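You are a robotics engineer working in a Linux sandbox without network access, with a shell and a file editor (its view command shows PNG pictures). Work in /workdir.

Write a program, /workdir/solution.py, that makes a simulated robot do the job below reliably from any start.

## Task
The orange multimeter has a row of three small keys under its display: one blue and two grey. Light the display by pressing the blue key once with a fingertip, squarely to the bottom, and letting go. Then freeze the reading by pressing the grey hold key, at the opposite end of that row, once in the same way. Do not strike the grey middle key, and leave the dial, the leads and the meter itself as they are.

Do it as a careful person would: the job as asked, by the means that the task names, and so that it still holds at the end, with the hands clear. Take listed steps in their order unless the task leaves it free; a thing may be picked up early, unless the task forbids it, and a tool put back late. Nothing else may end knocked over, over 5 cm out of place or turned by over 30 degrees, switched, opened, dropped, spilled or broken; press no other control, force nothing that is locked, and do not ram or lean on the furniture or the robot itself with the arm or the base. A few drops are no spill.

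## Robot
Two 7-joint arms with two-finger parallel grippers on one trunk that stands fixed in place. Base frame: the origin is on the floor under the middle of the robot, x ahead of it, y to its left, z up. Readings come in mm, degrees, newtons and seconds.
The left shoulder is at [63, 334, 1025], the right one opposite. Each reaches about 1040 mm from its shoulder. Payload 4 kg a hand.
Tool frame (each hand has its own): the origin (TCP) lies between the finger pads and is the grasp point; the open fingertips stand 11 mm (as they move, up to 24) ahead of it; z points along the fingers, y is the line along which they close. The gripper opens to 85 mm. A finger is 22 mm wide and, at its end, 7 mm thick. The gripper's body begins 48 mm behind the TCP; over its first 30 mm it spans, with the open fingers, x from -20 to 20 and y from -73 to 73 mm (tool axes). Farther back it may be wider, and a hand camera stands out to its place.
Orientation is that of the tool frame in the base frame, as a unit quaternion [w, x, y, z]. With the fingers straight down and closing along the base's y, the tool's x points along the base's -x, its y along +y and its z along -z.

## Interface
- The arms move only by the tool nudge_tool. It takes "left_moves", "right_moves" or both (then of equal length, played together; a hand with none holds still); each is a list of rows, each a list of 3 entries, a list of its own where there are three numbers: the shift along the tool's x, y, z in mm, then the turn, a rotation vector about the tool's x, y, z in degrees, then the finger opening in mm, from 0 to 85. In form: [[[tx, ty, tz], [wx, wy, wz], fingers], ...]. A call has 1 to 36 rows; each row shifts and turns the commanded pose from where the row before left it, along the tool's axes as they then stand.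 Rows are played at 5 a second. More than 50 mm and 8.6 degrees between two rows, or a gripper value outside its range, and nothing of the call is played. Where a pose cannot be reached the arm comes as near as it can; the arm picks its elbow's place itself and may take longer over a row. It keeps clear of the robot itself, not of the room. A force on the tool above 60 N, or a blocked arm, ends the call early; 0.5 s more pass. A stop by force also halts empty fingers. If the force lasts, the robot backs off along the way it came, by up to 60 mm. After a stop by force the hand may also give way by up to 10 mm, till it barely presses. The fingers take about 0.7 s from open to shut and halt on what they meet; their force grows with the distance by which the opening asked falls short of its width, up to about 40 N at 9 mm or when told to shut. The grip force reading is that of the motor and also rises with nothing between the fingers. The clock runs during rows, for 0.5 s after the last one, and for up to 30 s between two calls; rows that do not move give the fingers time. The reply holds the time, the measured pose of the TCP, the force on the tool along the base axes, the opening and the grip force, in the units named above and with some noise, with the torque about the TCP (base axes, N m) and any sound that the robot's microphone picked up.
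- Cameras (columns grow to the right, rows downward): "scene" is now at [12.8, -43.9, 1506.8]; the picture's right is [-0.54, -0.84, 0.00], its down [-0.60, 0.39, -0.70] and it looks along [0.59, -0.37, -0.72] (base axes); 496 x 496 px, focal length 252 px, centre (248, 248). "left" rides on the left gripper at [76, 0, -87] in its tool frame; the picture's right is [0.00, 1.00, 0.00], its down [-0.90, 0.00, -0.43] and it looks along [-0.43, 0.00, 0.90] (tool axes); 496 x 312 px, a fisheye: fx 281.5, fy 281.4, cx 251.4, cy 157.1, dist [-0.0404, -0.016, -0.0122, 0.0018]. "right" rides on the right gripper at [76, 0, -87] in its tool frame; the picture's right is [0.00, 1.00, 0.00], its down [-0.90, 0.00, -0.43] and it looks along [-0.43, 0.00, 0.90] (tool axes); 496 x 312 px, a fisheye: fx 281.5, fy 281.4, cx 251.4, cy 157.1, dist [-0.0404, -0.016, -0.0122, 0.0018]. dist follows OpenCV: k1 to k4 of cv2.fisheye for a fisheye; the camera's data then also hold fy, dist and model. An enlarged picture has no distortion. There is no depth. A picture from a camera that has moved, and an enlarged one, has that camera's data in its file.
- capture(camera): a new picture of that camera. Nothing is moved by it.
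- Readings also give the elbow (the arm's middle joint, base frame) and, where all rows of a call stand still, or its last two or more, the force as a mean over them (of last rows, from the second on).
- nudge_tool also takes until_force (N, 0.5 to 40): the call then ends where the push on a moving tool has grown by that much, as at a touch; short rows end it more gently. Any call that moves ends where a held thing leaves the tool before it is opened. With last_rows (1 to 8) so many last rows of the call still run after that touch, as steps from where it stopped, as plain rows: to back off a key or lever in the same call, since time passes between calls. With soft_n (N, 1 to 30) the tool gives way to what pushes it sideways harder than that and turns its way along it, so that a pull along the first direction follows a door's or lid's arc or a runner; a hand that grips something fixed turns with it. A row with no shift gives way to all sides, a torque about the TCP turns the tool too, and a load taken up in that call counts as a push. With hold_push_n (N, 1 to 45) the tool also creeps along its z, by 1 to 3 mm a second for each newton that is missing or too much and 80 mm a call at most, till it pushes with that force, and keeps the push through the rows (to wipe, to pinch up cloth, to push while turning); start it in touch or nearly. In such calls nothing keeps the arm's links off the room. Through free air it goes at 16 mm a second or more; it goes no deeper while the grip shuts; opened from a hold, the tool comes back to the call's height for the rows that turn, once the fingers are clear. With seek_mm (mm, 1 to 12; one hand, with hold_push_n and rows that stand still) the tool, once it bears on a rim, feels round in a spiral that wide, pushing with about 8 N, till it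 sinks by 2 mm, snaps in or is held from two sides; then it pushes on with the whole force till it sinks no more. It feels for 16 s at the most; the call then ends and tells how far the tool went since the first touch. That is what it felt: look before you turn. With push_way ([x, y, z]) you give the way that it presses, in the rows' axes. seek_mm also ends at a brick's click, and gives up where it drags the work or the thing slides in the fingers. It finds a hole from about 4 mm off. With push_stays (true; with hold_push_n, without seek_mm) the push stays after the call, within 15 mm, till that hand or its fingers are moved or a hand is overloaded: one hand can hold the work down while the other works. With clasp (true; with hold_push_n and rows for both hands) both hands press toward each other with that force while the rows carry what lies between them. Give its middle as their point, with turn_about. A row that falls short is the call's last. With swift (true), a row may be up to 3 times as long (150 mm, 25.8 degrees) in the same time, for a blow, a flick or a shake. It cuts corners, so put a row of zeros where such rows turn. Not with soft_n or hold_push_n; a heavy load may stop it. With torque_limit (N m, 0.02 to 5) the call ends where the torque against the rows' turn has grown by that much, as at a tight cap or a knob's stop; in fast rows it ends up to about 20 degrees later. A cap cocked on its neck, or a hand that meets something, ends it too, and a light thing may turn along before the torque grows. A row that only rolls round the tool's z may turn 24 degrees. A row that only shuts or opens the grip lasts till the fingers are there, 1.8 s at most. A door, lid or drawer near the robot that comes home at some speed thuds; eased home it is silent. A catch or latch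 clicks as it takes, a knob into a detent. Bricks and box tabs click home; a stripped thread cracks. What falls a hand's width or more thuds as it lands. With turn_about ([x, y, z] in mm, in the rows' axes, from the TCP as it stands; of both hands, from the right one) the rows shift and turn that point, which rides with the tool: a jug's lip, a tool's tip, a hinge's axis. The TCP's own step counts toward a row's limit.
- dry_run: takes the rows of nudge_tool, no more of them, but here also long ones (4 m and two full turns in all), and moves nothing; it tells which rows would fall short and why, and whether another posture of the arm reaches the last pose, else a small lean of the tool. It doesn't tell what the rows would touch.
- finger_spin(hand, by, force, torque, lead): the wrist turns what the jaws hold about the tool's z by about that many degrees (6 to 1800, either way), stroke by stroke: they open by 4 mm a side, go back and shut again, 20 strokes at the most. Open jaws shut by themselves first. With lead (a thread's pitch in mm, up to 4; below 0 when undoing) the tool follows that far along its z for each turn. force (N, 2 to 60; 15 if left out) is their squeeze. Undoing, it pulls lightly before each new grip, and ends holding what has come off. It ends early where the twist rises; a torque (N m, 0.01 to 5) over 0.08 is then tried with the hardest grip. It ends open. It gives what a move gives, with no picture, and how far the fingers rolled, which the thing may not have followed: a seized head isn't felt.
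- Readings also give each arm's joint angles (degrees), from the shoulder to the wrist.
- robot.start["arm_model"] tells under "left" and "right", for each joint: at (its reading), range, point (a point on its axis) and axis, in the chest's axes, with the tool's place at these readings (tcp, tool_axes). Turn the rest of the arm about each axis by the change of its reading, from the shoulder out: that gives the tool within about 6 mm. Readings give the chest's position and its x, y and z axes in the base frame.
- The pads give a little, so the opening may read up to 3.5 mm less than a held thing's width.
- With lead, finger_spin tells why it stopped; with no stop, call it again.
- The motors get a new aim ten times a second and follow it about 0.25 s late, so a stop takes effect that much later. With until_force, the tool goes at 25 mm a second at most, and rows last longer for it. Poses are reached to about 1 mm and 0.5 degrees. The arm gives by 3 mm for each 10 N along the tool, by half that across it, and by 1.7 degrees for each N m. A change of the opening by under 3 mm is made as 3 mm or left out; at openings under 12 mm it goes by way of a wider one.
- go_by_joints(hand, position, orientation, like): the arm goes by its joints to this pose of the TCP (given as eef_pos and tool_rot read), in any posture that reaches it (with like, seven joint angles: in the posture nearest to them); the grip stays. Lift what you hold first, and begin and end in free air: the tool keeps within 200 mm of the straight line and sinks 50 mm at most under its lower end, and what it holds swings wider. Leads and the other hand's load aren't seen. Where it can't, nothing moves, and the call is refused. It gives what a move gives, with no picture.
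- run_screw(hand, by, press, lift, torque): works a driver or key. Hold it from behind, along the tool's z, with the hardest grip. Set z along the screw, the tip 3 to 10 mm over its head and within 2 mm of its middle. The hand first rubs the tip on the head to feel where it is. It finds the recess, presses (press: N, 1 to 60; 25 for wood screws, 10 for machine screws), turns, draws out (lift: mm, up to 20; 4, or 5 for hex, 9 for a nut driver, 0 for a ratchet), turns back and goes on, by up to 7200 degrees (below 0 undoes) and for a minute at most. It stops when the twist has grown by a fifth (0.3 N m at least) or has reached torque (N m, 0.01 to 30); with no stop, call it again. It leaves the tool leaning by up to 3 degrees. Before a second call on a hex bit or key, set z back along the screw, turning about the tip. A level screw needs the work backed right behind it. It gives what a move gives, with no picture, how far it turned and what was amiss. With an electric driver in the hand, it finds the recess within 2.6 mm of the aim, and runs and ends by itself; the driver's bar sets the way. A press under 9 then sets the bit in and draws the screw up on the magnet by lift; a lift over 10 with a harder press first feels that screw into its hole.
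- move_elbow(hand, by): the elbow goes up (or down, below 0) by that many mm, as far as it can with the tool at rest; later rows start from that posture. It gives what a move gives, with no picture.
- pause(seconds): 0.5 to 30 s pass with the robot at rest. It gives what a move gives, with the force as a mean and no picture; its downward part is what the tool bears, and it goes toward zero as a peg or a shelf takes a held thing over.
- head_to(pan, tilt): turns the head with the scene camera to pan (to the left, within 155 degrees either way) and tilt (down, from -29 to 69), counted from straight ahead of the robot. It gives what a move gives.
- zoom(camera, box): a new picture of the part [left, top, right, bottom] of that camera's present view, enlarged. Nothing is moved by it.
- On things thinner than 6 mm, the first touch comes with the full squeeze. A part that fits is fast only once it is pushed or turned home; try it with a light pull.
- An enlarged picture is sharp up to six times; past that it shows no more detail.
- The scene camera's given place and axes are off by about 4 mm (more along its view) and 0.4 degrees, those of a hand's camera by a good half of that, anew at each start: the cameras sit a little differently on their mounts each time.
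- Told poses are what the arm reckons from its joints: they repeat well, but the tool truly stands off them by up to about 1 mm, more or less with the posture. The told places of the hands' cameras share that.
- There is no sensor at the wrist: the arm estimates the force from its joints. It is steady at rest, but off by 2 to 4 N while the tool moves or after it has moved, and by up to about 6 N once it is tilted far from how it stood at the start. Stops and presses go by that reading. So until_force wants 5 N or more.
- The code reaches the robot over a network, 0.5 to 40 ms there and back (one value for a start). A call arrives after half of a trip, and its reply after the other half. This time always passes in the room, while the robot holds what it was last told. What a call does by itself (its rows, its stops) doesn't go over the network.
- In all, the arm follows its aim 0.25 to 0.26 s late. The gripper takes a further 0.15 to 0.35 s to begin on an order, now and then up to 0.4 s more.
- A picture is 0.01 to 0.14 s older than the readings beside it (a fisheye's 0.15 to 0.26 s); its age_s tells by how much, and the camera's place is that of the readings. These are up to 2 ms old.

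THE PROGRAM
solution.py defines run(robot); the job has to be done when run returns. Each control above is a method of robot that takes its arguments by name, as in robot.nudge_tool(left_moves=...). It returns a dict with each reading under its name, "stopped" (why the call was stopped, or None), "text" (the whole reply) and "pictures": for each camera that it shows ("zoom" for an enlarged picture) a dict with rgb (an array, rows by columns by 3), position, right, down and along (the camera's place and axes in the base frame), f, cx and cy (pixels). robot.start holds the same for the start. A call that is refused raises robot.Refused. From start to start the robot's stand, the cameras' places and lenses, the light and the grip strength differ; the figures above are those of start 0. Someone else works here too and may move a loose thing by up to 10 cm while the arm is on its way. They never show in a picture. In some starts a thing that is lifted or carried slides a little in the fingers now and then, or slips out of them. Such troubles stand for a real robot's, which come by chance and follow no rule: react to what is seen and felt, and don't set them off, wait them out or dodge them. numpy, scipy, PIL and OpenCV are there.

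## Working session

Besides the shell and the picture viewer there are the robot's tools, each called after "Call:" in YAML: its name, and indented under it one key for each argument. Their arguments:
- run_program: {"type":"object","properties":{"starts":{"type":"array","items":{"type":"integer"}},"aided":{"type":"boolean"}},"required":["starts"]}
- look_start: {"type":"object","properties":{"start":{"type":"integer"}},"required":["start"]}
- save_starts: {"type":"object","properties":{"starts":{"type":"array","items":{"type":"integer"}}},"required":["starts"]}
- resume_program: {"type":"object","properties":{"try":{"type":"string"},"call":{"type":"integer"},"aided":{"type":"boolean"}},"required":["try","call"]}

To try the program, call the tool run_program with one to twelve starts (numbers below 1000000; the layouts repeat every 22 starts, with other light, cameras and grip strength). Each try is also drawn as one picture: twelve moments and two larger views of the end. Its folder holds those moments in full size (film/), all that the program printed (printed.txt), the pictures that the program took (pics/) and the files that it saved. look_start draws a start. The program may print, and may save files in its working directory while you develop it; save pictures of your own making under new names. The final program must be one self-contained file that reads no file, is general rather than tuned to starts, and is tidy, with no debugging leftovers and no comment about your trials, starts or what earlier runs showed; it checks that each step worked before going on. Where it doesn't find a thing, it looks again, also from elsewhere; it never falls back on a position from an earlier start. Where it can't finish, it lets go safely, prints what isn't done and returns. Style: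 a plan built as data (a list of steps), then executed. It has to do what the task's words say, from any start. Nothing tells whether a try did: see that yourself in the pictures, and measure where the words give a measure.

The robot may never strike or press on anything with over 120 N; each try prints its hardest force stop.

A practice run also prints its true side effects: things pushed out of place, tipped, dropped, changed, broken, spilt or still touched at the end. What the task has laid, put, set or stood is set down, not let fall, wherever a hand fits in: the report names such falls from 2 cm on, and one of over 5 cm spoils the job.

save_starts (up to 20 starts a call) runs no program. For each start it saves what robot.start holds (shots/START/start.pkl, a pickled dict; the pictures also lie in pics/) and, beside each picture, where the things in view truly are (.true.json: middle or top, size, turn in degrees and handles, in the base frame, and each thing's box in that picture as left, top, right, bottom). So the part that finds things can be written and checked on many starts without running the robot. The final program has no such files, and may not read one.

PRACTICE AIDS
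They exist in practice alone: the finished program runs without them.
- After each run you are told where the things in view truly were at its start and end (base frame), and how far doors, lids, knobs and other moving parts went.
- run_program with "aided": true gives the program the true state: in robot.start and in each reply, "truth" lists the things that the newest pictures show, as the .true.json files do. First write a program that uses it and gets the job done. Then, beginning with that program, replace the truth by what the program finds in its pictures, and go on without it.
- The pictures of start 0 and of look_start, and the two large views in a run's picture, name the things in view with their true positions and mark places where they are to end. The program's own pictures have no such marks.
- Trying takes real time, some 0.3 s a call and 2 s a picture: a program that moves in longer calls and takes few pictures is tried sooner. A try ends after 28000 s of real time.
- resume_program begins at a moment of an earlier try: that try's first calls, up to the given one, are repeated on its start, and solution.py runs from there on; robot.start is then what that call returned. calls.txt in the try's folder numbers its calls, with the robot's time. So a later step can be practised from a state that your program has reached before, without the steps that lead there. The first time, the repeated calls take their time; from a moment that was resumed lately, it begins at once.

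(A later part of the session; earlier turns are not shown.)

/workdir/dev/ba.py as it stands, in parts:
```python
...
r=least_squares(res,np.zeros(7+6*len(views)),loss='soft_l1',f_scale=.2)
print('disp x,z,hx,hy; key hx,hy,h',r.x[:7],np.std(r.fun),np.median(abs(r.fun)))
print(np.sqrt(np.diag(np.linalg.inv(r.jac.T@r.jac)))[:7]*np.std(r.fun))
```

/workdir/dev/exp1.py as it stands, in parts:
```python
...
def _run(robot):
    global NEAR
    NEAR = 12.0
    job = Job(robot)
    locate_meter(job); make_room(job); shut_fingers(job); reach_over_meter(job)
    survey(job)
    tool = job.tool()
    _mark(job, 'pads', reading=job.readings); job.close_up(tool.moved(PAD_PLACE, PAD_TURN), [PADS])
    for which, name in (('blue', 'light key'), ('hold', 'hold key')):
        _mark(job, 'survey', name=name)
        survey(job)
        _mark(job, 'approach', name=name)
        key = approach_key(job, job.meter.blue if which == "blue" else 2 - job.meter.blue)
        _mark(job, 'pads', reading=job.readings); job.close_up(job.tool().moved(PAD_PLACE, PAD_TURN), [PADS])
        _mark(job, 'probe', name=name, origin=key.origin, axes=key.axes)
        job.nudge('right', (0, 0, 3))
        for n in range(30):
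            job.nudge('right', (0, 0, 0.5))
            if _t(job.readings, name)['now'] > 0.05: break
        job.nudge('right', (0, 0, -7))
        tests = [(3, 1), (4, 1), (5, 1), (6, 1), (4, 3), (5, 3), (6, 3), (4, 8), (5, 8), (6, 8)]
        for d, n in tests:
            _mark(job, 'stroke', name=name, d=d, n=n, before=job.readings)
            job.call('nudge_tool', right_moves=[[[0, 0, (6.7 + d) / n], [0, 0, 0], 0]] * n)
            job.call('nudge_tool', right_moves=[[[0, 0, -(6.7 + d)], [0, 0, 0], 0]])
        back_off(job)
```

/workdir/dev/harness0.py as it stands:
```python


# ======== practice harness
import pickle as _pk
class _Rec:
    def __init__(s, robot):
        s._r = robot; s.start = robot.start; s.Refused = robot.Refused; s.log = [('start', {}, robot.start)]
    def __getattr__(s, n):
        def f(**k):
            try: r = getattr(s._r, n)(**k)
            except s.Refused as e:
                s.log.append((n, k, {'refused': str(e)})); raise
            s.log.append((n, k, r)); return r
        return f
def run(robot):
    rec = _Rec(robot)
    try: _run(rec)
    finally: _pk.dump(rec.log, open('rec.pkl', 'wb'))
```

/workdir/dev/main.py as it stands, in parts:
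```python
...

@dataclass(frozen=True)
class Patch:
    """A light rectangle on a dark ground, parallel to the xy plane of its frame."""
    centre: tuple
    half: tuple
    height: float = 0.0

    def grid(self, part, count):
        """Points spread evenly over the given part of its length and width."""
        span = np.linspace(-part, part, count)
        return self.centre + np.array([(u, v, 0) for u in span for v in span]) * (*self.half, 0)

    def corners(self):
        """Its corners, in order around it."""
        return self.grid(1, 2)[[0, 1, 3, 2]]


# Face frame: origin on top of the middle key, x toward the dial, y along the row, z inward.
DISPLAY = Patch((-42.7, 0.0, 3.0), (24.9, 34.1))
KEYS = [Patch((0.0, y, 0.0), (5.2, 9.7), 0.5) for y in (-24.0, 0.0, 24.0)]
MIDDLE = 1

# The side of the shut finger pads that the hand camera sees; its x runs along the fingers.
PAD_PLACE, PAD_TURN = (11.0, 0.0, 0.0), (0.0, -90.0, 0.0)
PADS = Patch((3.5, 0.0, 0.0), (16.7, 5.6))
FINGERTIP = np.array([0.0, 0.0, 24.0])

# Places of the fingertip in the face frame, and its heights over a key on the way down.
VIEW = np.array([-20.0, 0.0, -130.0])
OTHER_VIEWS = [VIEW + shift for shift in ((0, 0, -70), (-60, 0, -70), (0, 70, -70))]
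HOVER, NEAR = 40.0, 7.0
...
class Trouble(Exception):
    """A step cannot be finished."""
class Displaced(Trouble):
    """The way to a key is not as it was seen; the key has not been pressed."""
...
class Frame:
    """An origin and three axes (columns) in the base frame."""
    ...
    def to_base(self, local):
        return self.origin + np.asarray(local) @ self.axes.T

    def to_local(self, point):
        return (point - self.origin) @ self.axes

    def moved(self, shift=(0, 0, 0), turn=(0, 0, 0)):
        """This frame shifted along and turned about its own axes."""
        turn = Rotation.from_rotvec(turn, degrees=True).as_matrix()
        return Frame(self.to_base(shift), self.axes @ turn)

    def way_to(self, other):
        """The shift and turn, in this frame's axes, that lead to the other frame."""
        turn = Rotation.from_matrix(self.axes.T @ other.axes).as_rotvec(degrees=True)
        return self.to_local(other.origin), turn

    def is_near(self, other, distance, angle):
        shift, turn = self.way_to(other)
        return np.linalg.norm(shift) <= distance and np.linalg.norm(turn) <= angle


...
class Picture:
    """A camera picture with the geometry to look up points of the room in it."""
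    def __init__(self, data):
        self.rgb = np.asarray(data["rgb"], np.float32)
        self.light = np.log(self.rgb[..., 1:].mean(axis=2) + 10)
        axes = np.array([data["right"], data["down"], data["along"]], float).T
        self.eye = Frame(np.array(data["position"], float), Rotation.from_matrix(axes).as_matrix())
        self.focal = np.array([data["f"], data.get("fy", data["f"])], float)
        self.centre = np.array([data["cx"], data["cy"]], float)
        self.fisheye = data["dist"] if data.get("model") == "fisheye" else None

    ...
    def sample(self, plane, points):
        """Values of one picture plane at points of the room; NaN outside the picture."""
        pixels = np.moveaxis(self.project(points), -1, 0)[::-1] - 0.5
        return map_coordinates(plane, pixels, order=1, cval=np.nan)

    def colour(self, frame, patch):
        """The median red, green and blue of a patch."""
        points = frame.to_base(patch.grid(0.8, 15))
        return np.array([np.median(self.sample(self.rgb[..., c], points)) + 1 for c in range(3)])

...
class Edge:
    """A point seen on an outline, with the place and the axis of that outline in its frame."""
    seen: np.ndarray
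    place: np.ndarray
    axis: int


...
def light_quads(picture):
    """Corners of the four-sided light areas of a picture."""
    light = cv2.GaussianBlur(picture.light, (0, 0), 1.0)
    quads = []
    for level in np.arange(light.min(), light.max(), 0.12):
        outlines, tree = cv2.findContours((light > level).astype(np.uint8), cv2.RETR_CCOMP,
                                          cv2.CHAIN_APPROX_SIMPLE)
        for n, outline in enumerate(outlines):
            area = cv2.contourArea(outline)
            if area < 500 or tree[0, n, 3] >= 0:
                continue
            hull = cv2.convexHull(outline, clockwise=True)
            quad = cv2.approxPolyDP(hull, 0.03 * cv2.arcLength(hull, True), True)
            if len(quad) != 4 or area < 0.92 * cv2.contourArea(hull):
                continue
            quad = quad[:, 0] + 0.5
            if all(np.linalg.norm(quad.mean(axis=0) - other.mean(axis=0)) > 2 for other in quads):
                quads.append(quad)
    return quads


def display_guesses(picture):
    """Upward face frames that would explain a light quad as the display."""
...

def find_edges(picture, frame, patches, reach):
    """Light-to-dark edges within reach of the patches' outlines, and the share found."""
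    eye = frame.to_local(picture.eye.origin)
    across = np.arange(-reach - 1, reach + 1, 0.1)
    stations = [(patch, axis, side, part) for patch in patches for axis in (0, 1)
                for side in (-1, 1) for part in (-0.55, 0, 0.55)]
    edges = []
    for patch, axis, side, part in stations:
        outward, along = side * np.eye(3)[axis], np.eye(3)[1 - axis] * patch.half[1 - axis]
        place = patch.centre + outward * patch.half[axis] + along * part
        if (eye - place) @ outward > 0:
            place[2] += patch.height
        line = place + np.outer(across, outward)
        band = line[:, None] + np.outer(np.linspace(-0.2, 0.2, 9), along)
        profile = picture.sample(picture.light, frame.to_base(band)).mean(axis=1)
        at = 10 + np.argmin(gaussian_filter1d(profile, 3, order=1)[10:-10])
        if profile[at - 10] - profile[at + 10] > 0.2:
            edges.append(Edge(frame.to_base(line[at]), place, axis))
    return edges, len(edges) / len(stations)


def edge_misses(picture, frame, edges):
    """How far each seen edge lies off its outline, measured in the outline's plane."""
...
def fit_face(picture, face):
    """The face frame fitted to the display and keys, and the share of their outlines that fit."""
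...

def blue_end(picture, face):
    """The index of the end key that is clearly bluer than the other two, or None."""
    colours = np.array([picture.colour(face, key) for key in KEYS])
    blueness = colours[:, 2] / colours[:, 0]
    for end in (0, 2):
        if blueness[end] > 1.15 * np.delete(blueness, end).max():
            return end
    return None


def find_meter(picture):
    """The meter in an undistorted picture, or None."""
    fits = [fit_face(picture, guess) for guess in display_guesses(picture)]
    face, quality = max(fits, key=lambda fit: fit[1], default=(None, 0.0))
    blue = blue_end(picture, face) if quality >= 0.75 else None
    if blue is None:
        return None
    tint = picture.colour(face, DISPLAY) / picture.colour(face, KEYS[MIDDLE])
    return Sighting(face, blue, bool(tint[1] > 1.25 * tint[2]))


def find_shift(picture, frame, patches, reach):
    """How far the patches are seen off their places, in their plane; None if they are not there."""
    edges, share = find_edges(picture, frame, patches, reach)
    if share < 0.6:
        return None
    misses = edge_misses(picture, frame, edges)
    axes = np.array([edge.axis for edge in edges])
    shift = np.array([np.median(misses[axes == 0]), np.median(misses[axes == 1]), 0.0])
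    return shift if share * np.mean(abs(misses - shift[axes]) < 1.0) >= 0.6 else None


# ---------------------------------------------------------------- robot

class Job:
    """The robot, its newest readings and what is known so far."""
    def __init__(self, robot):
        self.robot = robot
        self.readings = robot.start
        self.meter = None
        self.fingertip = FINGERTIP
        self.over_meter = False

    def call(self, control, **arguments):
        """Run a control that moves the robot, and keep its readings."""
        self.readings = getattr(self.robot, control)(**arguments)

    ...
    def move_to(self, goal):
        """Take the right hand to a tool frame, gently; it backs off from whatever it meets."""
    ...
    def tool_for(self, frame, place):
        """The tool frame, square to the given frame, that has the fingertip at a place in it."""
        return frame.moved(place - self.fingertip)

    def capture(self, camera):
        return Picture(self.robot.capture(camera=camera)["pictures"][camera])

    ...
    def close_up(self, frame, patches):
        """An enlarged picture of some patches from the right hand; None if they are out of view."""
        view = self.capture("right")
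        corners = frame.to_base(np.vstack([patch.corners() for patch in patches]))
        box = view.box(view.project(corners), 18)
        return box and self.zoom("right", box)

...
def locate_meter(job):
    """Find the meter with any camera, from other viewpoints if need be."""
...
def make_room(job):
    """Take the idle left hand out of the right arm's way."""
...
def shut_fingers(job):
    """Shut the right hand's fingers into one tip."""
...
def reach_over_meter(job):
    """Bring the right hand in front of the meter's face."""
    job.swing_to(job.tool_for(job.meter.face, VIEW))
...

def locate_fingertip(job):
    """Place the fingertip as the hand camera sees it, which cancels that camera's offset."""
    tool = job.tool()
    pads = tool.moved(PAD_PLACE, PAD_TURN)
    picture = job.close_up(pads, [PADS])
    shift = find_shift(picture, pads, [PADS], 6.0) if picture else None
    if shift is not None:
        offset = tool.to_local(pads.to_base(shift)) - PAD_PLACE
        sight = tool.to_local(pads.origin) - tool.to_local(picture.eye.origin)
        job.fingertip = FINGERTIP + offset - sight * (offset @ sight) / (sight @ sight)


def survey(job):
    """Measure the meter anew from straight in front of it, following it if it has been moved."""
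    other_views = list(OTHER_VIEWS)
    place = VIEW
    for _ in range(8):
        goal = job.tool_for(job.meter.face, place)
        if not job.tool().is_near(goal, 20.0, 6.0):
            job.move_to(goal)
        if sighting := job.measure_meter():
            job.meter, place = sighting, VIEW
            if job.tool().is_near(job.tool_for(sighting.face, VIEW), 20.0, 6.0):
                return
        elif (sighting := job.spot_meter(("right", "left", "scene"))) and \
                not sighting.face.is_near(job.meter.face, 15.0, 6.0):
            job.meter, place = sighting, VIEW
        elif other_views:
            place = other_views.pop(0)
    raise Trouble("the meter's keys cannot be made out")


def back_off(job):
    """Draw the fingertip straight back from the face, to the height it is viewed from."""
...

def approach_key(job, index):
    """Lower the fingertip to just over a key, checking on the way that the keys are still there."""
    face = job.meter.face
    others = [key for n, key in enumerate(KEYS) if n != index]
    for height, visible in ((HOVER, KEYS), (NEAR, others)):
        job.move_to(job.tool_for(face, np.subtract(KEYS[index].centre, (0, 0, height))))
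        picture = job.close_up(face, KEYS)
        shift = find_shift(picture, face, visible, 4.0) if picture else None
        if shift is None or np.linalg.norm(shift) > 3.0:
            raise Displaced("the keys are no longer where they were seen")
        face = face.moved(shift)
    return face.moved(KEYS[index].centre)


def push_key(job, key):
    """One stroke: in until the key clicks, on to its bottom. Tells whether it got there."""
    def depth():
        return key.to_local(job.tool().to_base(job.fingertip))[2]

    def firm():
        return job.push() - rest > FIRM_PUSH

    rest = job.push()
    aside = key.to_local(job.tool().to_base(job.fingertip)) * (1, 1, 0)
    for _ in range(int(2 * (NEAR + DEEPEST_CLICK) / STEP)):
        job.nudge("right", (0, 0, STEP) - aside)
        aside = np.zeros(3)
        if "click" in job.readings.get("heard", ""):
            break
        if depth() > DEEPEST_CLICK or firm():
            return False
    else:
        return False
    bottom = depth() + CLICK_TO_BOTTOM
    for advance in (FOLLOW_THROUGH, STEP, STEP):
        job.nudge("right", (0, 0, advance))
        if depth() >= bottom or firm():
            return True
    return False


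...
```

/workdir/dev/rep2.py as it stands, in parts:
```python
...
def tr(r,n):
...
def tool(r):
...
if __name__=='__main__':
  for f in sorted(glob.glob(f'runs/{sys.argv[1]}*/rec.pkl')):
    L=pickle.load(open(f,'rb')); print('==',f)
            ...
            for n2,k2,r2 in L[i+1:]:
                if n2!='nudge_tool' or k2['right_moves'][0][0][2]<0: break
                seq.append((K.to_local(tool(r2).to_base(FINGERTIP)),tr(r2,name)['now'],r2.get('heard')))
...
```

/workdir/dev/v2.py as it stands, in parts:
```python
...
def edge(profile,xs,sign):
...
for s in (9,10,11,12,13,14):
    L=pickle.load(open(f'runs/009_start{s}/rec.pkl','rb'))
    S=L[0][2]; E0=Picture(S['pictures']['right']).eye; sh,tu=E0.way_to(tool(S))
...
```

```bash
cd /workdir && cat > dev/v3.py <<'E'
from main import *
from rep2 import tool,tr
import pickle,glob,sys
np.set_printoptions(suppress=True,precision=2,linewidth=220,floatmode='fixed')
def fit3(P,F,patches):
    for reach in (3.0,1.5):
        edges,share=find_edges(P,F,patches,reach)
        fit=least_squares(lambda x: edge_misses(P,F.moved(x),edges),np.zeros(3),loss='soft_l1',f_scale=.2)
        F=F.moved(fit.x)
    return F,share,np.std(fit.fun)
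pad={9:(-.52,11.125,-15.5,17.83),10:(-.27,11.04,-15.25,18.09),11:(-2.9,11.15,-10.23,23.13),12:(-1.12,11.16,-15.3,18.08),13:(.53,10.825,-15.05,17.68),14:(.85,10.84,-9.9,22.5)}
out=[]
for s in (9,10,11,12,13,14):
    L=pickle.load(open(f'runs/009_start{s}/rec.pkl','rb'))
    S=L[0][2]; E0=Picture(S['pictures']['right']).eye; sh,tu=E0.way_to(tool(S)); eye=tool(S).to_local(E0.origin)
    y,w,z0,z1=pad[s]
    tips=[]
    for sc in (1,w/11.12,(z1-z0)/33.35,(w/11.12+(z1-z0)/33.35)/2):
        top=eye+(np.array([11,y,z1])-eye)/sc
        tips.append(top+(-11,0,6))
    for i,(n,k,r) in enumerate(L):
        if n=='approach':
            sv=find_meter(Picture(L[i-1][2]['pictures']['zoom'])) ; Z=[Picture(r2['pictures']['zoom']) for n2,k2,r2 in L[i:] if n2=='zoom'][:2]
            idx=sv.blue if r['name']=='light key' else 2-sv.blue
            Fh,sh_,sd=fit3(Z[0],sv.face,KEYS); Fn,sn,sd2=fit3(Z[1],Fh,[K for j,K in enumerate(KEYS) if j!=idx])
        if n=='probe':
            name=r['name']
            for n2,k2,r2 in L[i+1:]:
                if n2!='nudge_tool' or k2['right_moves'][0][0][2]<0: break
                T,v=tool(r2),tr(r2,name)['now']
            row=[[F.to_local(T.to_base(t))[2]-1.4*v for t in tips] for F in (sv.face,Fh,Fn)]
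            out.append(row)
            print(s,name[:4],'hover',sv.face.to_local(Fh.origin),'near',sv.face.to_local(Fn.origin),f'{sh_:.2f} {sn:.2f} {sd:.2f} {sd2:.2f}',np.array(row[2]),'tilt',np.degrees(np.cross(sv.face.axes[:,2],np.array(tr(r2,name)['axis'])/np.linalg.norm(tr(r2,name)['axis'])))@sv.face.axes)
out=np.array(out); print(out.mean(0)); print(out.std(0))
E
python dev/v3.py
```

```text
9 ligh hover [ 1.04  0.36 -0.97] near [ 0.93  0.41 -1.69] 1.00 1.00 0.11 0.16 [ 0.03 -0.02  0.09  0.04] tilt [-0.17  2.01 -0.00]
9 hold hover [ 1.11  0.81 -1.09] near [ 1.52  0.04 -1.35] 1.00 1.00 0.12 0.19 [-0.08 -0.13 -0.02 -0.07] tilt [-0.20  1.82  0.00]
10 ligh hover [ 0.15  0.42 -0.28] near [ 0.49  0.68 -1.07] 1.00 1.00 0.11 0.16 [-1.02 -0.25 -0.98 -0.62] tilt [ 0.06  1.71 -0.00]
10 hold hover [-0.18  0.43 -0.29] near [ 0.18  0.85 -1.36] 1.00 1.00 0.12 0.17 [-0.94 -0.17 -0.91 -0.54] tilt [-0.03  1.30 -0.00]
11 ligh hover [-0.40  0.11 -1.51] near [ 0.33  0.44 -0.86] 1.00 1.00 0.12 0.14 [-0.91 -1.21 -0.94 -1.07] tilt [0.22 1.81 0.00]
11 hold hover [-0.20 -0.58 -1.18] near [ 0.21  0.58 -2.02] 1.00 1.00 0.12 0.16 [-1.07 -1.36 -1.10 -1.23] tilt [-0.17  1.39  0.00]
12 ligh hover [ 0.82 -0.18 -0.41] near [ 1.00  0.34 -1.16] 1.00 1.00 0.12 0.17 [ 0.04 -0.33 -0.05 -0.19] tilt [ 0.12  1.94 -0.00]
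12 hold hover [-0.09  0.30 -1.08] near [ 0.86  0.42 -1.79] 1.00 1.00 0.14 0.17 [0.59 0.21 0.49 0.35] tilt [-0.14  1.68  0.00]
13 ligh hover [ 0.09  0.46 -1.13] near [-0.34 -0.99 -0.47] 1.00 1.00 0.12 0.23 [-3.53 -0.66 -1.54 -1.10] tilt [0.34 1.60 0.00]
13 hold hover [ 0.38 -0.70 -0.37] near [-0.00 -0.75 -1.42] 1.00 1.00 0.12 0.18 [-2.23  0.66 -0.22  0.21] tilt [0.06 1.54 0.00]
14 ligh hover [ 0.96 -0.32  0.13] near [ 1.55 -0.50  0.31] 1.00 1.00 0.12 0.30 [-3.60 -0.76 -0.37 -0.57] tilt [-0.09  1.85 -0.00]
14 hold hover [ 1.71 -0.55  0.71] near [ 1.58 -0.81 -0.01] 1.00 1.00 0.14 0.22 [-3.39 -0.54 -0.15 -0.34] tilt [-0.02  1.54  0.00]
[[-2.42 -1.45 -1.55 -1.50]
 [-1.79 -0.83 -0.93 -0.88]
 [-1.34 -0.38 -0.47 -0.43]]
[[0.98 0.74 0.81 0.73]
 [1.33 0.55 0.64 0.54]
 [1.43 0.55 0.58 0.50]]
```

```bash
cd /workdir && cat > dev/ba2.py <<'E'
from main import *
from rep2 import tool,tr
import pickle,glob,sys
np.set_printoptions(suppress=True,precision=2,linewidth=200)
t=np.radians(28.8); yaw=np.radians(-43)
zt=np.array([np.sin(t)*np.cos(yaw),np.sin(t)*np.sin(yaw),-np.cos(t)]); print(zt)
views=[]
for f in glob.glob('runs/00[89]_*/rec.pkl'):
    L=pickle.load(open(f,'rb')); got=0
    for n,k,r in L:
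        if n=='zoom' and got<3:
            P=Picture(r['pictures']['zoom']); m=find_meter(P)
            if m:
                got+=1; F=m.face
                print(f[5:16],k['camera'],F.to_local(P.eye.origin),np.degrees(np.cross(F.axes[:,2],zt))@F.axes)
                F=F.moved((0,0,0),np.degrees(np.cross(F.axes[:,2],zt))@F.axes)
                views.append((P,F,find_edges(P,m.face,[DISPLAY],2)[0],find_edges(P,m.face,KEYS,2)[0]))
def res(x,w):
    g=x[:7]; out=[]
    for i,(P,F,ed,ek) in enumerate(views):
        F2=F.moved(x[7+6*i:10+6*i],x[10+6*i:13+6*i]); E=[]
        for e in ed:
            p=e.place.copy(); p[0]+=g[0]; p[2]+=g[1]; p[e.axis]+=np.sign(e.place[e.axis]-DISPLAY.centre[e.axis])*g[2+e.axis]; E.append(Edge(e.seen,p,e.axis))
        for e in ek:
            p=e.place.copy(); c=[0,24*round(p[1]/24)]; p[e.axis]+=np.sign(p[e.axis]-c[e.axis])*g[4+e.axis]; p[2]+=g[6]*(p[2]>.2); E.append(Edge(e.seen,p,e.axis))
        out.append(edge_misses(P,F2,E)); out.append(w*x[10+6*i:12+6*i])
    return np.concatenate(out)
for w in (0,2):
    r=least_squares(res,np.zeros(7+6*len(views)),args=(w,),loss='soft_l1',f_scale=.2,max_nfev=25)
    print(w,'disp x,z,hx,hy; key hx,hy,h',r.x[:7],np.std(r.fun),np.median(abs(r.fun)),r.x[7:].reshape(-1,6).mean(0))
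E
time python dev/ba2.py
```

```text
[ 0.35 -0.33 -0.88]
009_start13 left [ 124.45  124.86 -411.28] [ 0.14  1.47 -0.00]
009_start13 right [  55.54    3.97 -249.86] [0.09 1.39 0.00]
009_start13 right [  55.19    4.41 -249.60] [0.19 1.46 0.00]
008_start3/ scene [ 297.32 -246.30 -922.25] [-1.05  0.74  0.00]
008_start3/ right [  59.77    1.23 -243.59] [-0.33  1.53  0.00]
008_start3/ right [  73.66  -24.10 -153.08] [-0.59  1.98 -0.00]
009_start9/ left [ 123.15   49.81 -495.50] [-0.01  1.61  0.00]
009_start9/ right [  55.99   -2.91 -247.33] [-0.38  1.77 -0.00]
009_start9/ right [  55.59   -2.65 -247.72] [-0.32  1.88 -0.00]
008_start2/ left [ 186.36  125.90 -448.29] [ 0.11  1.05 -0.00]
008_start2/ right [  53.16   -1.07 -242.77] [-0.20  1.66 -0.00]
008_start2/ right [  73.48  -23.28 -151.68] [-0.17  2.00  0.00]
009_start11 left [ 125.65   50.95 -498.07] [0.19 1.80 0.00]
009_start11 right [  56.58    2.71 -247.42] [-0.19  1.69 -0.00]
009_start11 right [  56.66    3.86 -247.47] [0.07 1.67 0.00]
009_start10 left [ 154.75   72.76 -395.57] [-0.12  1.41 -0.00]
009_start10 right [  55.00    0.34 -242.56] [ 0.11  1.47 -0.00]
009_start10 right [  54.52   -0.75 -242.39] [-0.09  1.57 -0.00]
009_start14 left [ 155.21   12.98 -522.08] [-0.17  1.84  0.00]
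009_start14 right [  54.67    5.60 -247.96] [-0.10  1.64 -0.00]
009_start14 right [  55.69    3.62 -246.78] [-0.24  1.71  0.00]
009_start12 left [ 182.76  118.33 -431.82] [ 0.19  1.21 -0.00]
009_start12 right [  55.06    2.61 -243.43] [-0.19  1.91 -0.00]
009_start12 right [  55.50    3.22 -243.09] [-0.03  1.80 -0.00]
0 disp x,z,hx,hy; key hx,hy,h [-0.18  0.67  0.04 -0.02 -0.27 -0.18  2.02] 0.09486378452387621 0.04122842753637457 [ 0.01  0.01 -1.02  0.10 -0.86 -0.02]
2 disp x,z,hx,hy; key hx,hy,h [-0.37  0.33  0.24  0.02 -0.28 -0.18  2.09] 0.10476389544643663 0.045418612034175965 [-0.08  0.03 -0.85  0.01 -0.00 -0.01]
real	0m21.749s
user	0m24.227s
sys	0m0.328s
```

```bash
cd /workdir && cp dev/main.py dev/main_v1.py && python - <<'E'
s=open('dev/main.py').read()
def rep(a,b):
    global s
    assert s.count(a)==1,a
    s=s.replace(a,b)
def between(a,b,new):
    global s
    i=s.index(a); j=s.index(b,i); s=s[:i]+new+s[j:]
between('@dataclass(frozen=True)\nclass Patch','# Face frame','''@dataclass(frozen=True)
class Patch:
    """A light rectangle on a dark ground, parallel to the xy plane of its frame."""
    centre: tuple
    half: tuple
    height: float = 0.0                                     # of its walls, where it is raised
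    sides: tuple = ((0, -1), (0, 1), (1, -1), (1, 1))       # axis and sign of those that show

    def grid(self, part, count):
        """Points spread evenly over the given part of its length and width."""
        span = np.linspace(-part, part, count)
        return self.centre + np.array([(u, v, 0) for u in span for v in span]) * (*self.half, 0)

    def corners(self):
        """Its corners, in order around it."""
        return self.grid(1, 2)[[0, 1, 3, 2]]

    def outline(self, eye):
        """Stretches of its outline as seen from a place: middle, outward normal, half length."""
        for axis, sign in self.sides:
            outward, along = sign * np.eye(3)[axis], np.eye(3)[1 - axis] * self.half[1 - axis]
            side = self.centre + outward * self.half[axis]
            if (eye - side) @ outward > 0:
                side[2] += self.height
            for part in (-0.55, 0, 0.55):
                yield side + along * part, outward, along * 0.2


''')
rep('DISPLAY = Patch((-42.7, 0.0, 3.0), (24.9, 34.1))','DISPLAY = Patch((-43.0, 0.0, 3.4), (25.1, 34.1))')
rep('(5.2, 9.7), 0.5)','(4.95, 9.5), 2.5)')
between('# The side of the shut','FINGERTIP =','''# The side of the shut finger pads, where the hand camera sees it against the dark fingers.
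# Its frame, given in the tool frame, has x along the fingers.
PAD_PLACE, PAD_TURN = (11.0, 0.0, 0.0), (0.0, -90.0, 0.0)
PADS = Patch((-4.3, 0.0, 0.0), (11.0, 5.55), sides=((0, -1), (1, -1), (1, 1)))
''')
rep('''        self.light = np.log(self.rgb[..., 1:].mean(axis=2) + 10)
''','''        self.light = self.rgb[..., 1:].mean(axis=2) + 10
''')
rep('light = cv2.GaussianBlur(picture.light, (0, 0), 1.0)','light = cv2.GaussianBlur(np.log(picture.light), (0, 0), 1.0)')
rep('''    """A point seen on an outline, with the place and the axis of that outline in its frame."""
    seen: np.ndarray
    place: np.ndarray
    axis: int''','''    """A point seen on an outline, with the place and the normal of that outline in its frame."""
    seen: np.ndarray
    place: np.ndarray
    outward: np.ndarray''')
between('def find_edges','def blue_end','''def outlines(picture, frame, patches):
    """The stretches of the patches' outlines, as the picture's camera sees them."""
    eye = frame.to_local(picture.eye.origin)
    return [stretch for patch in patches for stretch in patch.outline(eye)]


def find_edges(picture, frame, patches, reach):
    """Light-to-dark edges within reach of the patches' outlines, and the share found."""
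    across = np.arange(-reach - 1, reach + 1, 0.1)
    stretches = outlines(picture, frame, patches)
    edges = []
    for place, outward, along in stretches:
        line = place + np.outer(across, outward)
        band = line[:, None] + np.outer(np.linspace(-1, 1, 9), along)
        profile = picture.sample(picture.light, frame.to_base(band)).mean(axis=1)
        at = 10 + np.argmin(gaussian_filter1d(np.log(profile), 3, order=1)[10:-10])
        if profile[at - 10] > 1.2 * profile[at + 10]:
            fall = np.clip(-np.gradient(profile)[at - 6:at + 7], 1e-6, None) ** 2
            seen = np.average(line[at - 6:at + 7], axis=0, weights=fall)
            edges.append(Edge(frame.to_base(seen), place, outward))
    return edges, len(edges) / len(stretches)


def edge_misses(picture, frame, edges):
    """How far each seen edge lies off its outline, measured in the outline's plane."""
    eye = frame.to_local(picture.eye.origin)
    rays = frame.to_local(np.array([edge.seen for edge in edges])) - eye
    places = np.array([edge.place for edge in edges])
    hits = eye + rays * (places[:, 2:] - eye[2]) / rays[:, 2:]
    return ((hits - places) * [edge.outward for edge in edges]).sum(axis=1)


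def fit_frame(picture, frame, patches, reaches, may_turn):
    """The frame fitted to the patches' outlines, and the share of them that then fit."""
    def changed(change):
        return frame.moved(*change.reshape(-1, 3))

    for reach in reaches:
        edges, share = find_edges(picture, frame, patches, reach)
        if share < 0.7:
            return frame, 0.0
        fit = least_squares(lambda change: edge_misses(picture, changed(change), edges),
                            np.zeros(6 if may_turn else 3), loss="soft_l1", f_scale=0.2)
        frame = changed(fit.x)
    return frame, share * np.mean(np.clip(1 - (fit.fun / 1.5) ** 2, 0, 1))


def find_near(picture, frame, patches, reach):
    """The frame, shifted to where its patches are seen; None if they are not within reach."""
    places, outwards, _ = np.array(outlines(picture, frame, patches)).transpose(1, 0, 2)
    span = np.arange(-reach, reach + 0.1, 0.5)
    shifts = np.array([(u, v, 0) for u in span for v in span])
    inside, outside = (picture.sample(picture.light, frame.to_base(shifts[:, None] + places + step))
                       for step in (-0.8 * outwards, 0.8 * outwards))
    contrast = np.nansum(np.log(inside / outside), axis=1)
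    frame, quality = fit_frame(picture, frame.moved(shifts[contrast.argmax()]), patches,
                               (1.5, 1.0), may_turn=False)
    return frame if quality >= 0.75 else None


''')
rep('''    fits = [fit_face(picture, guess) for guess in display_guesses(picture)]
''','''    fits = [fit_frame(picture, guess, [DISPLAY, *KEYS], (4.0, 2.0), may_turn=True)
            for guess in display_guesses(picture)]
''')
between('def find_shift','# ---------------------------------------------------------------- robot','')
open('dev/main.py','w').write(s)
E
cat > dev/v3.py <<'E'
from main import *
from rep2 import tool,tr
import pickle,glob,sys
np.set_printoptions(suppress=True,precision=2,linewidth=220,floatmode='fixed')
out=[]
for s in (9,10,11,12,13,14):
    L=pickle.load(open(f'runs/009_start{s}/rec.pkl','rb'))
    S=L[0][2]; E0=Picture(S['pictures']['right']).eye; sh,tu=E0.way_to(tool(S))
    tips=[]
    for i,(n,k,r) in enumerate(L):
        if n=='pads':
            P=Picture(L[i+2][2]['pictures']['zoom']); T=P.eye.moved(sh,tu); pads=T.moved(PAD_PLACE,PAD_TURN)
            F=find_near(P,pads,[PADS],10); tips.append(FINGERTIP+T.to_local(F.origin)-PAD_PLACE)
    print(s,*[t-FINGERTIP for t in tips])
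    for i,(n,k,r) in enumerate(L):
        if n=='approach':
            sv=find_meter(Picture(L[i-1][2]['pictures']['zoom'])) ; Z=[Picture(r2['pictures']['zoom']) for n2,k2,r2 in L[i:] if n2=='zoom'][:2]
            idx=sv.blue if r['name']=='light key' else 2-sv.blue
            Fh=find_near(Z[0],sv.face,KEYS,6); Fn=find_near(Z[1],Fh,[K for j,K in enumerate(KEYS) if j!=idx],6)
        if n=='probe':
            name=r['name']
            for n2,k2,r2 in L[i+1:]:
                if n2!='nudge_tool' or k2['right_moves'][0][0][2]<0: break
                T,v=tool(r2),tr(r2,name)['now']
            row=[[F.to_local(T.to_base(t))[2]-1.4*v for t in tips] for F in (sv.face,Fh,Fn)]
            out.append(row)
            print('  ',name[:4],'hover',sv.face.to_local(Fh.origin),'near',sv.face.to_local(Fn.origin),np.array(row)[:,0],'tilt',np.degrees(np.cross(sv.face.axes[:,2],np.array(tr(r2,name)['axis'])/np.linalg.norm(tr(r2,name)['axis'])))@sv.face.axes)
out=np.array(out); print(out.mean(0)); print(out.std(0))
E
python dev/v3.py
```

```text
9 [ 0.11 -0.52 -0.34] [ 0.13 -0.53 -0.34] [ 0.12 -0.53 -0.33]
   ligh hover [ 0.71  0.41 -0.14] near [-0.09  0.87  0.18] [-0.68 -0.53 -0.86] tilt [-0.10  0.60 -0.00]
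   hold hover [ 0.83  0.76 -0.34] near [ 0.72 -0.26  0.11] [-0.55 -0.21 -0.66] tilt [-0.31  0.46  0.00]
10 [-0.39 -0.29  0.50] [-0.38 -0.28  0.47] [-0.43 -0.29  0.57]
   ligh hover [-0.13  0.44  0.44] near [-0.63  1.17  0.90] [-0.46 -0.90 -1.36] tilt [ 0.07  0.35 -0.00]
   hold hover [-0.45  0.41  0.30] near [-0.63  0.55  0.07] [-0.76 -1.07 -0.84] tilt [ 0.05  0.00 -0.00]
11 [ 0.30 -2.94  4.70] [ 0.32 -2.94  4.68] [ 0.33 -2.93  4.67]
   ligh hover [-0.69  0.13 -0.69] near [-0.66  0.87  0.96] [-0.87 -0.18 -1.83] tilt [ 0.06  0.50 -0.00]
   hold hover [-0.54 -0.61 -0.36] near [-0.56  0.34 -0.56] [-2.21 -1.85 -1.65] tilt [-0.19  0.06  0.00]
12 [ 0.32 -1.14 -0.37] [ 0.35 -1.14 -0.39] [ 0.35 -1.13 -0.41]
   ligh hover [ 0.58 -0.16  0.16] near [0.10 0.74 0.36] [-0.44 -0.59 -0.80] tilt [-0.05  0.67 -0.00]
   hold hover [-0.41  0.24 -0.37] near [ 0.09  0.09 -0.32] [-0.59 -0.22 -0.27] tilt [-0.24  0.35  0.00]
13 [-1.61  0.50  2.05] [-1.60  0.50  2.03] [-1.67  0.49  2.15]
   ligh hover [-0.19  0.47 -0.38] near [-1.24 -0.69  1.07] [-0.44 -0.06 -1.51] tilt [ 0.22  0.23 -0.00]
   hold hover [ 0.09 -0.74  0.32] near [-0.78 -1.05 -0.01] [-0.21 -0.53 -0.20] tilt [0.02 0.21 0.00]
14 [-1.55  0.84  7.26] [-1.55  0.83  7.30] [-1.54  0.84  7.26]
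   ligh hover [ 0.62 -0.26  0.87] near [-0.09  0.36  3.05] [ 0.44 -0.42 -2.61] tilt [-0.10  0.48  0.00]
   hold hover [ 1.43 -0.61  1.34] near [ 0.75 -1.15  1.41] [ 0.42 -0.92 -0.99] tilt [-0.06  0.22  0.00]
[[-0.53 -0.54 -0.51]
 [-0.62 -0.63 -0.61]
 [-1.13 -1.14 -1.11]]
[[0.64 0.66 0.66]
 [0.48 0.48 0.49]
 [0.66 0.65 0.67]]
```

```bash
cd /workdir && python - <<'E'
s=open('dev/main.py').read()
def rep(a,b):
    global s
    assert s.count(a)==1,a
    s=s.replace(a,b)
def between(a,b,new):
    global s
    i=s.index(a); j=s.index(b,i); s=s[:i]+new+s[j:]
rep('PADS = Patch((-4.3,','PADS = Patch((-4.9,')
rep('''        self.fingertip = FINGERTIP
''','''        self.fingertip = FINGERTIP
        self.camera_to_tool = Picture(robot.start["pictures"]["right"]).eye.way_to(self.tool())
''')
between('def locate_fingertip','def survey','''def locate_fingertip(job):
    """Place the fingertip as the hand camera sees it, which cancels that camera's errors."""
    for shift in ((0, 0, -20), (20, 0, 0), (0, 20, 0)):
        picture = job.close_up(job.tool().moved(PAD_PLACE, PAD_TURN), [PADS])
        tool = picture.eye.moved(*job.camera_to_tool)
        if pads := find_near(picture, tool.moved(PAD_PLACE, PAD_TURN), [PADS], 12.0):
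            job.fingertip = FINGERTIP + tool.to_local(pads.origin) - PAD_PLACE
            return
        job.move_to(tool.moved(shift))
    raise Trouble("the finger pads cannot be made out")


''')
between('def approach_key','def push_key','''def locate_keys(job, face, keys):
    """The face frame, corrected by a close-up of keys that must be about where it has them."""
    picture = job.close_up(face, KEYS)
    seen = picture and find_near(picture, face, keys, 6.0)
    if not (seen and seen.is_near(face, 5.0, 1.0)):
        raise Displaced("the keys are no longer where they were seen")
    return seen


def approach_key(job, index):
    """Lower the fingertip to just over a key, looking on the way. Gives the frame of its top."""
    centre = np.array(KEYS[index].centre)
    job.move_to(job.tool_for(job.meter.face, centre - (0, 0, HOVER)))
    face = locate_keys(job, job.meter.face, KEYS)
    job.move_to(job.tool_for(face, centre - (0, 0, NEAR)))
    locate_keys(job, face, KEYS[:index] + KEYS[index + 1:])
    return face.moved(centre)


''')
open('dev/main.py','w').write(s)
E
cat > dev/exp2.py <<'E'


# ======== parity experiment
def _mark(job, tag, **d):
    job.robot.log.append((tag, {}, d))
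def _run(robot):
    job = Job(robot)
    locate_meter(job); make_room(job); shut_fingers(job); reach_over_meter(job); locate_fingertip(job)
    survey(job)
    key = approach_key(job, job.meter.blue)
    def tint():
        c = job.capture('right').colour(job.meter.face, Patch((-24., 22., 3.4), (3., 6.))); job.robot.log.pop()
        return c[1] / c[2]
    print('tip', job.fingertip, 'tint', tint())
    for rep in range(5):
        for speed in (60, 20, 10, 5, 3):
            p = key.to_local(job.tool().to_base(job.fingertip))
            way = np.array([0, 0, 5.5]) - p
            n = int(np.clip(round(way[2] / speed * 5), 1, 36))
            before = job.readings
            job.call('nudge_tool', right_moves=[[(way / n).tolist(), [0, 0, 0], 0]] * n); a = job.readings
            job.call('nudge_tool', right_moves=[[[0, 0, -12.5], [0, 0, 0], 0]]); b = job.readings
            _mark(job, 'stroke', speed=speed, before=before, a=a, b=b, tint=tint(), origin=key.origin, axes=key.axes, tip=job.fingertip)
    back_off(job)
E
cat dev/main.py dev/exp2.py dev/harness0.py > solution.py
cat > dev/rep3.py <<'E'
from main import *
from rep2 import tool,tr
import pickle,glob,sys,collections
tot=collections.defaultdict(collections.Counter)
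for f in sorted(glob.glob(f'runs/{sys.argv[1]}*/rec.pkl')):
    L=pickle.load(open(f,'rb')); print('==',f,open(f.replace('rec.pkl','printed.txt')).read().strip()[:200]); lit=False; out=collections.defaultdict(list)
    t0=float(open(f.replace('rec.pkl','printed.txt')).read().split('tint')[1].split()[0])
    for n,k,r in L:
        if n=='stroke':
            K=Frame(r['origin'],r['axes']); a,b=r['a'],r['b']; now=r['tint']>1.15*t0
            p=K.to_local(tool(a).to_base(r['tip']))
            c=f"c{a.get('heard','').count('click')}{b.get('heard','').count('click') or ''}{'T' if now!=lit else '-'}"; lit=now
            out[r['speed']].append(f"{p[2]:.1f}/{tr(a,'light key')['now']}/{c}"); tot[r['speed']][c]+=1
    if len(sys.argv)>2:
        for s,o in out.items(): print('  ',s,*o)
for s,c in tot.items(): print(s,dict(c))
E
```

```text
(no output)
```

Call:
run_program:
  starts: [15,16,17]
  aided: true

```text
start 15: the program ran to its end; ended at 104 s after 93 calls; force stops 0; side effects: none; picture: runs/010_start15/film.png
truly, at the start (base frame, mm): multimeter light key middle [646.0, -325.0, 881.0], slid to -0.0 (shut 0.0, open 2.0); multimeter hold key middle [679.0, -290.0, 881.0], slid to -0.0 (shut 0.0, open 2.0); multimeter max key middle [662.0, -307.0, 881.0], slid to -0.0 (shut 0.0, open 2.0); red test probe middle [509.0, -351.0, 786.0], turned 95.0 degrees; multimeter dial middle [628.0, -275.0, 857.0], turned to 45.0 degrees (shut 0.0, open 135.0); lid middle [773.0, -454.0, 1055.0], turned -150.0 degrees; black test probe middle [472.0, -202.0, 786.0], turned 21.0 degrees; multimeter middle [662.0, -307.0, 853.0], turned -133.0 degrees; power board mains plug middle [534.0, 216.0, 824.0], turned -90.0 degrees; red test lead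 middle [403.0, -385.0, 728.0]; grey spare lead middle [607.0, -393.0, 782.0]; backlight strip middle [695.0, -18.0, 804.0], turned -90.0 degrees; water bottle middle [773.0, -454.0, 976.0], turned -150.0 degrees; backlight strip middle [695.0, 14.0, 804.0], turned -90.0 degrees; backlight strip middle [695.0, -50.0, 804.0], turned -90.0 degrees; backlight strip middle [695.0, 46.0, 804.0], turned -90.0 degrees
truly, at the end (base frame, mm): multimeter light key middle [647.0, -324.0, 880.0], slid to -0.0 (shut 0.0, open 2.0); multimeter hold key middle [679.0, -288.0, 880.0], slid to -0.0 (shut 0.0, open 2.0); multimeter max key middle [663.0, -306.0, 880.0], slid to -0.0 (shut 0.0, open 2.0); multimeter dial middle [628.0, -274.0, 856.0], turned to 45.0 degrees (shut 0.0, open 135.0); red lead plug middle [578.0, -266.0, 843.0], turned -132.0 degrees; black lead plug middle [590.0, -252.0, 843.0], turned -132.0 degrees; multimeter middle [663.0, -306.0, 853.0], turned -132.0 degrees; lid middle [773.0, -454.0, 1055.0], turned -150.0 degrees; red test probe middle [509.0, -352.0, 786.0], turned 95.0 degrees; water bottle middle [773.0, -454.0, 976.0], turned -150.0 degrees; grey spare lead middle [607.0, -393.0, 782.0]; black test probe middle [472.0, -202.0, 786.0], turned 21.0 degrees; black spare lead middle [738.0, -212.0, 782.0]; black power adapter middle [654.0, -449.0, 794.0], turned -84.0 degrees; backlight strip middle [695.0, -114.0, 804.0], turned -90.0 degrees; adapter cord middle [796.0, -352.0, 800.0]
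truly, parts that move: multimeter light key slides from 0 (shut) to 2 (open) mm: -0 at the start, -0 to 1.5 on the way, -0 at the end; multimeter hold key slides from 0 (shut) to 2 (open) mm: -0 at the start, -0 to -0 on the way, -0 at the end; multimeter max key slides from 0 (shut) to 2 (open) mm: -0 at the start, -0 to -0 on the way, -0 at the end; multimeter dial turns from 0 (shut) to 135 (open) degrees: 45 at the start, 45 to 45 on the way, 45 at the end
tip [ 0.72431656  0.30105672 24.51413229] tint 0.7375067

start 16: the program ran to its end; ended at 103 s after 93 calls; force stops 0; side effects: none; picture: runs/010_start16/film.png
truly, at the start (base frame, mm): multimeter light key middle [646.0, -325.0, 881.0], slid to -0.0 (shut 0.0, open 2.0); multimeter hold key middle [679.0, -290.0, 881.0], slid to -0.0 (shut 0.0, open 2.0); multimeter max key middle [662.0, -307.0, 881.0], slid to -0.0 (shut 0.0, open 2.0); red lead plug middle [578.0, -266.0, 843.0], turned -133.0 degrees; multimeter dial middle [628.0, -275.0, 857.0], turned to 45.0 degrees (shut 0.0, open 135.0); black lead plug middle [591.0, -253.0, 843.0], turned -133.0 degrees; red test probe middle [509.0, -352.0, 786.0], turned 95.0 degrees; lid middle [773.0, -454.0, 1055.0], turned -150.0 degrees; multimeter middle [662.0, -308.0, 853.0], turned -133.0 degrees; power board mains plug middle [534.0, 216.0, 824.0], turned -90.0 degrees; water bottle middle [773.0, -454.0, 976.0], turned -150.0 degrees; grey spare lead middle [607.0, -393.0, 782.0]; backlight strip middle [695.0, 46.0, 804.0], turned -90.0 degrees; backlight strip middle [695.0, 78.0, 804.0], turned -90.0 degrees; backlight strip middle [695.0, 14.0, 804.0], turned -90.0 degrees; backlight strip middle [695.0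, -18.0, 804.0], turned -90.0 degrees
truly, at the end (base frame, mm): multimeter light key middle [647.0, -324.0, 880.0], slid to -0.0 (shut 0.0, open 2.0); multimeter hold key middle [679.0, -288.0, 880.0], slid to -0.0 (shut 0.0, open 2.0); multimeter max key middle [663.0, -306.0, 880.0], slid to -0.0 (shut 0.0, open 2.0); multimeter dial middle [628.0, -274.0, 856.0], turned to 45.0 degrees (shut 0.0, open 135.0); red lead plug middle [578.0, -266.0, 843.0], turned -132.0 degrees; black lead plug middle [590.0, -252.0, 843.0], turned -132.0 degrees; multimeter middle [663.0, -306.0, 853.0], turned -132.0 degrees; lid middle [773.0, -454.0, 1055.0], turned -150.0 degrees; red test probe middle [509.0, -352.0, 786.0], turned 95.0 degrees; water bottle middle [773.0, -454.0, 976.0], turned -150.0 degrees; grey spare lead middle [607.0, -393.0, 782.0]; black test probe middle [471.0, -202.0, 786.0], turned 21.0 degrees; black spare lead middle [738.0, -213.0, 782.0]; power board mains plug middle [534.0, 216.0, 824.0], turned -90.0 degrees; black power adapter middle [654.0, -450.0, 794.0], turned -84.0 degrees; backlight strip middle [695.0, -114.0, 804.0], turned -90.0 degrees
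truly, parts that move: multimeter light key slides from 0 (shut) to 2 (open) mm: -0 at the start, -0 to 1.5 on the way, -0 at the end; multimeter hold key slides from 0 (shut) to 2 (open) mm: -0 at the start, -0 to -0 on the way, -0 at the end; multimeter max key slides from 0 (shut) to 2 (open) mm: -0 at the start, -0 to -0 on the way, -0 at the end; multimeter dial turns from 0 (shut) to 135 (open) degrees: 45 at the start, 45 to 45 on the way, 45 at the end
tip [ 1.76777614 -1.43161148 26.79689186] tint 0.72565997

start 17: the program ran to its end; ended at 104 s after 93 calls; force stops 0; side effects: none; picture: runs/010_start17/film.png
truly, at the start (base frame, mm): multimeter light key middle [646.0, -325.0, 881.0], slid to -0.0 (shut 0.0, open 2.0); multimeter hold key middle [679.0, -290.0, 881.0], slid to -0.0 (shut 0.0, open 2.0); multimeter max key middle [662.0, -307.0, 881.0], slid to -0.0 (shut 0.0, open 2.0); power board mains plug middle [534.0, 216.0, 824.0], turned -90.0 degrees; backlight strip middle [695.0, 46.0, 804.0], turned -90.0 degrees; backlight strip middle [695.0, 14.0, 804.0], turned -90.0 degrees; backlight strip middle [695.0, 78.0, 804.0], turned -90.0 degrees; backlight strip middle [695.0, -18.0, 804.0], turned -90.0 degrees; backlight strip middle [695.0, -50.0, 804.0], turned -90.0 degrees; backlight strip middle [695.0, -82.0, 804.0], turned -90.0 degrees; backlight strip middle [695.0, -114.0, 804.0], turned -90.0 degrees; brown power board middle [648.0, 285.0, 823.0], turned -90.0 degrees; black test probe middle [472.0, -202.0, 786.0], turned 21.0 degrees; red test probe middle [509.0, -351.0, 786.0], turned 95.0 degrees; red lead plug middle [578.0, -266.0, 843.0], turned -133.0 degrees; black lead plug middle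 [591.0, -253.0, 843.0], turned -133.0 degrees
truly, at the end (base frame, mm): multimeter light key middle [647.0, -323.0, 880.0], slid to -0.0 (shut 0.0, open 2.0); multimeter hold key middle [679.0, -288.0, 880.0], slid to -0.0 (shut 0.0, open 2.0); multimeter max key middle [663.0, -306.0, 880.0], slid to -0.0 (shut 0.0, open 2.0); multimeter dial middle [627.0, -274.0, 856.0], turned to 45.0 degrees (shut 0.0, open 135.0); red lead plug middle [578.0, -265.0, 843.0], turned -132.0 degrees; black lead plug middle [590.0, -252.0, 843.0], turned -132.0 degrees; multimeter middle [663.0, -305.0, 852.0], turned -132.0 degrees; lid middle [773.0, -454.0, 1055.0], turned -150.0 degrees; water bottle middle [773.0, -454.0, 976.0], turned -150.0 degrees; red test probe middle [509.0, -352.0, 786.0], turned 95.0 degrees; grey spare lead middle [607.0, -393.0, 782.0]; power board mains plug middle [534.0, 216.0, 824.0], turned -90.0 degrees; black test probe middle [472.0, -202.0, 786.0], turned 21.0 degrees; black spare lead middle [738.0, -212.0, 782.0]; black power adapter middle [654.0, -449.0, 794.0], turned -84.0 degrees; backlight strip middle [695.0, -114.0, 804.0], turned -90.0 degrees
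truly, parts that move: multimeter light key slides from 0 (shut) to 2 (open) mm: -0 at the start, -0 to 1.5 on the way, -0 at the end; multimeter hold key slides from 0 (shut) to 2 (open) mm: -0 at the start, -0 to -0 on the way, -0 at the end; multimeter max key slides from 0 (shut) to 2 (open) mm: -0 at the start, -0 to -0 on the way, -0 at the end; multimeter dial turns from 0 (shut) to 135 (open) degrees: 45 at the start, 45 to 45 on the way, 45 at the end; multimeter tilt stand turns from 0 (shut) to 45 (open) degrees: -0 at the start, -0 to -0 on the way, -0 at the end
tip [ 1.18103025  0.78235232 24.91066796] tint 0.71369034
```

```bash
cd /workdir && python dev/rep3.py 010 v
```

```text
== runs/010_start15/rec.pkl tip [ 0.72431656  0.30105672 24.51413229] tint 0.7375067
   60 4.5/1.5/c2T 4.4/1.5/c2T 3.8/1.2/c2T 3.9/1.5/c2T 3.8/1.3/c2T
   20 4.1/1.5/c1T 4.1/1.5/c1T 3.9/1.5/c2T 3.8/1.5/c1T 4.5/1.5/c1T
   10 3.9/1.5/c11T 3.7/1.5/c1T 4.1/1.5/c1T 4.4/1.5/c1T 3.8/1.5/c1T
   5 3.8/1.5/c1T 3.6/1.5/c1T 3.8/1.5/c1T 4.0/1.5/c1T 4.2/1.5/c1T
   3 4.0/1.5/c11T 3.7/1.5/c1T 3.9/1.5/c1T 3.9/1.5/c1T 4.0/1.5/c1T
== runs/010_start16/rec.pkl tip [ 1.76777614 -1.43161148 26.79689186] tint 0.72565997
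   60 3.8/1.5/c2T 3.6/1.5/c1T 4.1/1.5/c2T 3.1/1.5/c2T 3.8/1.5/c2T
   20 3.0/1.5/c1T 3.3/1.5/c1T 3.7/1.5/c1T 3.2/1.5/c1T 3.3/1.5/c1T
   10 3.1/1.5/c1T 3.1/1.5/c1T 3.3/1.5/c1T 3.7/1.5/c1T 3.8/1.5/c1T
   5 3.8/1.5/c1T 3.2/1.5/c1T 3.3/1.5/c1T 3.1/1.5/c1T 3.2/1.5/c1T
   3 3.2/1.5/c11- 3.4/1.5/c1- 3.3/1.5/c1T 3.5/1.5/c1T 3.5/1.5/c1T
== runs/010_start17/rec.pkl tip [ 1.18103025  0.78235232 24.91066796] tint 0.71369034
   60 3.4/1.5/c2T 3.0/1.5/c2T 3.6/1.5/c2T 3.7/1.5/c2T 3.8/1.5/c2T
   20 3.3/1.5/c1T 3.0/1.5/c1T 3.2/1.5/c1T 4.0/1.5/c1T 3.6/1.5/c1T
   10 3.6/1.5/c1T 3.6/1.5/c1T 3.8/1.5/c1T 3.8/1.5/c1T 3.5/1.5/c1T
   5 2.9/1.5/c1T 3.2/1.5/c1T 3.3/1.5/c1T 4.3/1.5/c1T 3.8/1.5/c1T
   3 3.3/1.5/c1T 3.3/1.5/c11T 3.2/1.5/c11T 3.1/1.5/c1- 3.5/1.5/c1T
60 {'c2T': 14, 'c1T': 1}
20 {'c1T': 14, 'c2T': 1}
10 {'c11T': 1, 'c1T': 14}
5 {'c1T': 15}
3 {'c11T': 3, 'c1T': 9, 'c11-': 1, 'c1-': 2}
```

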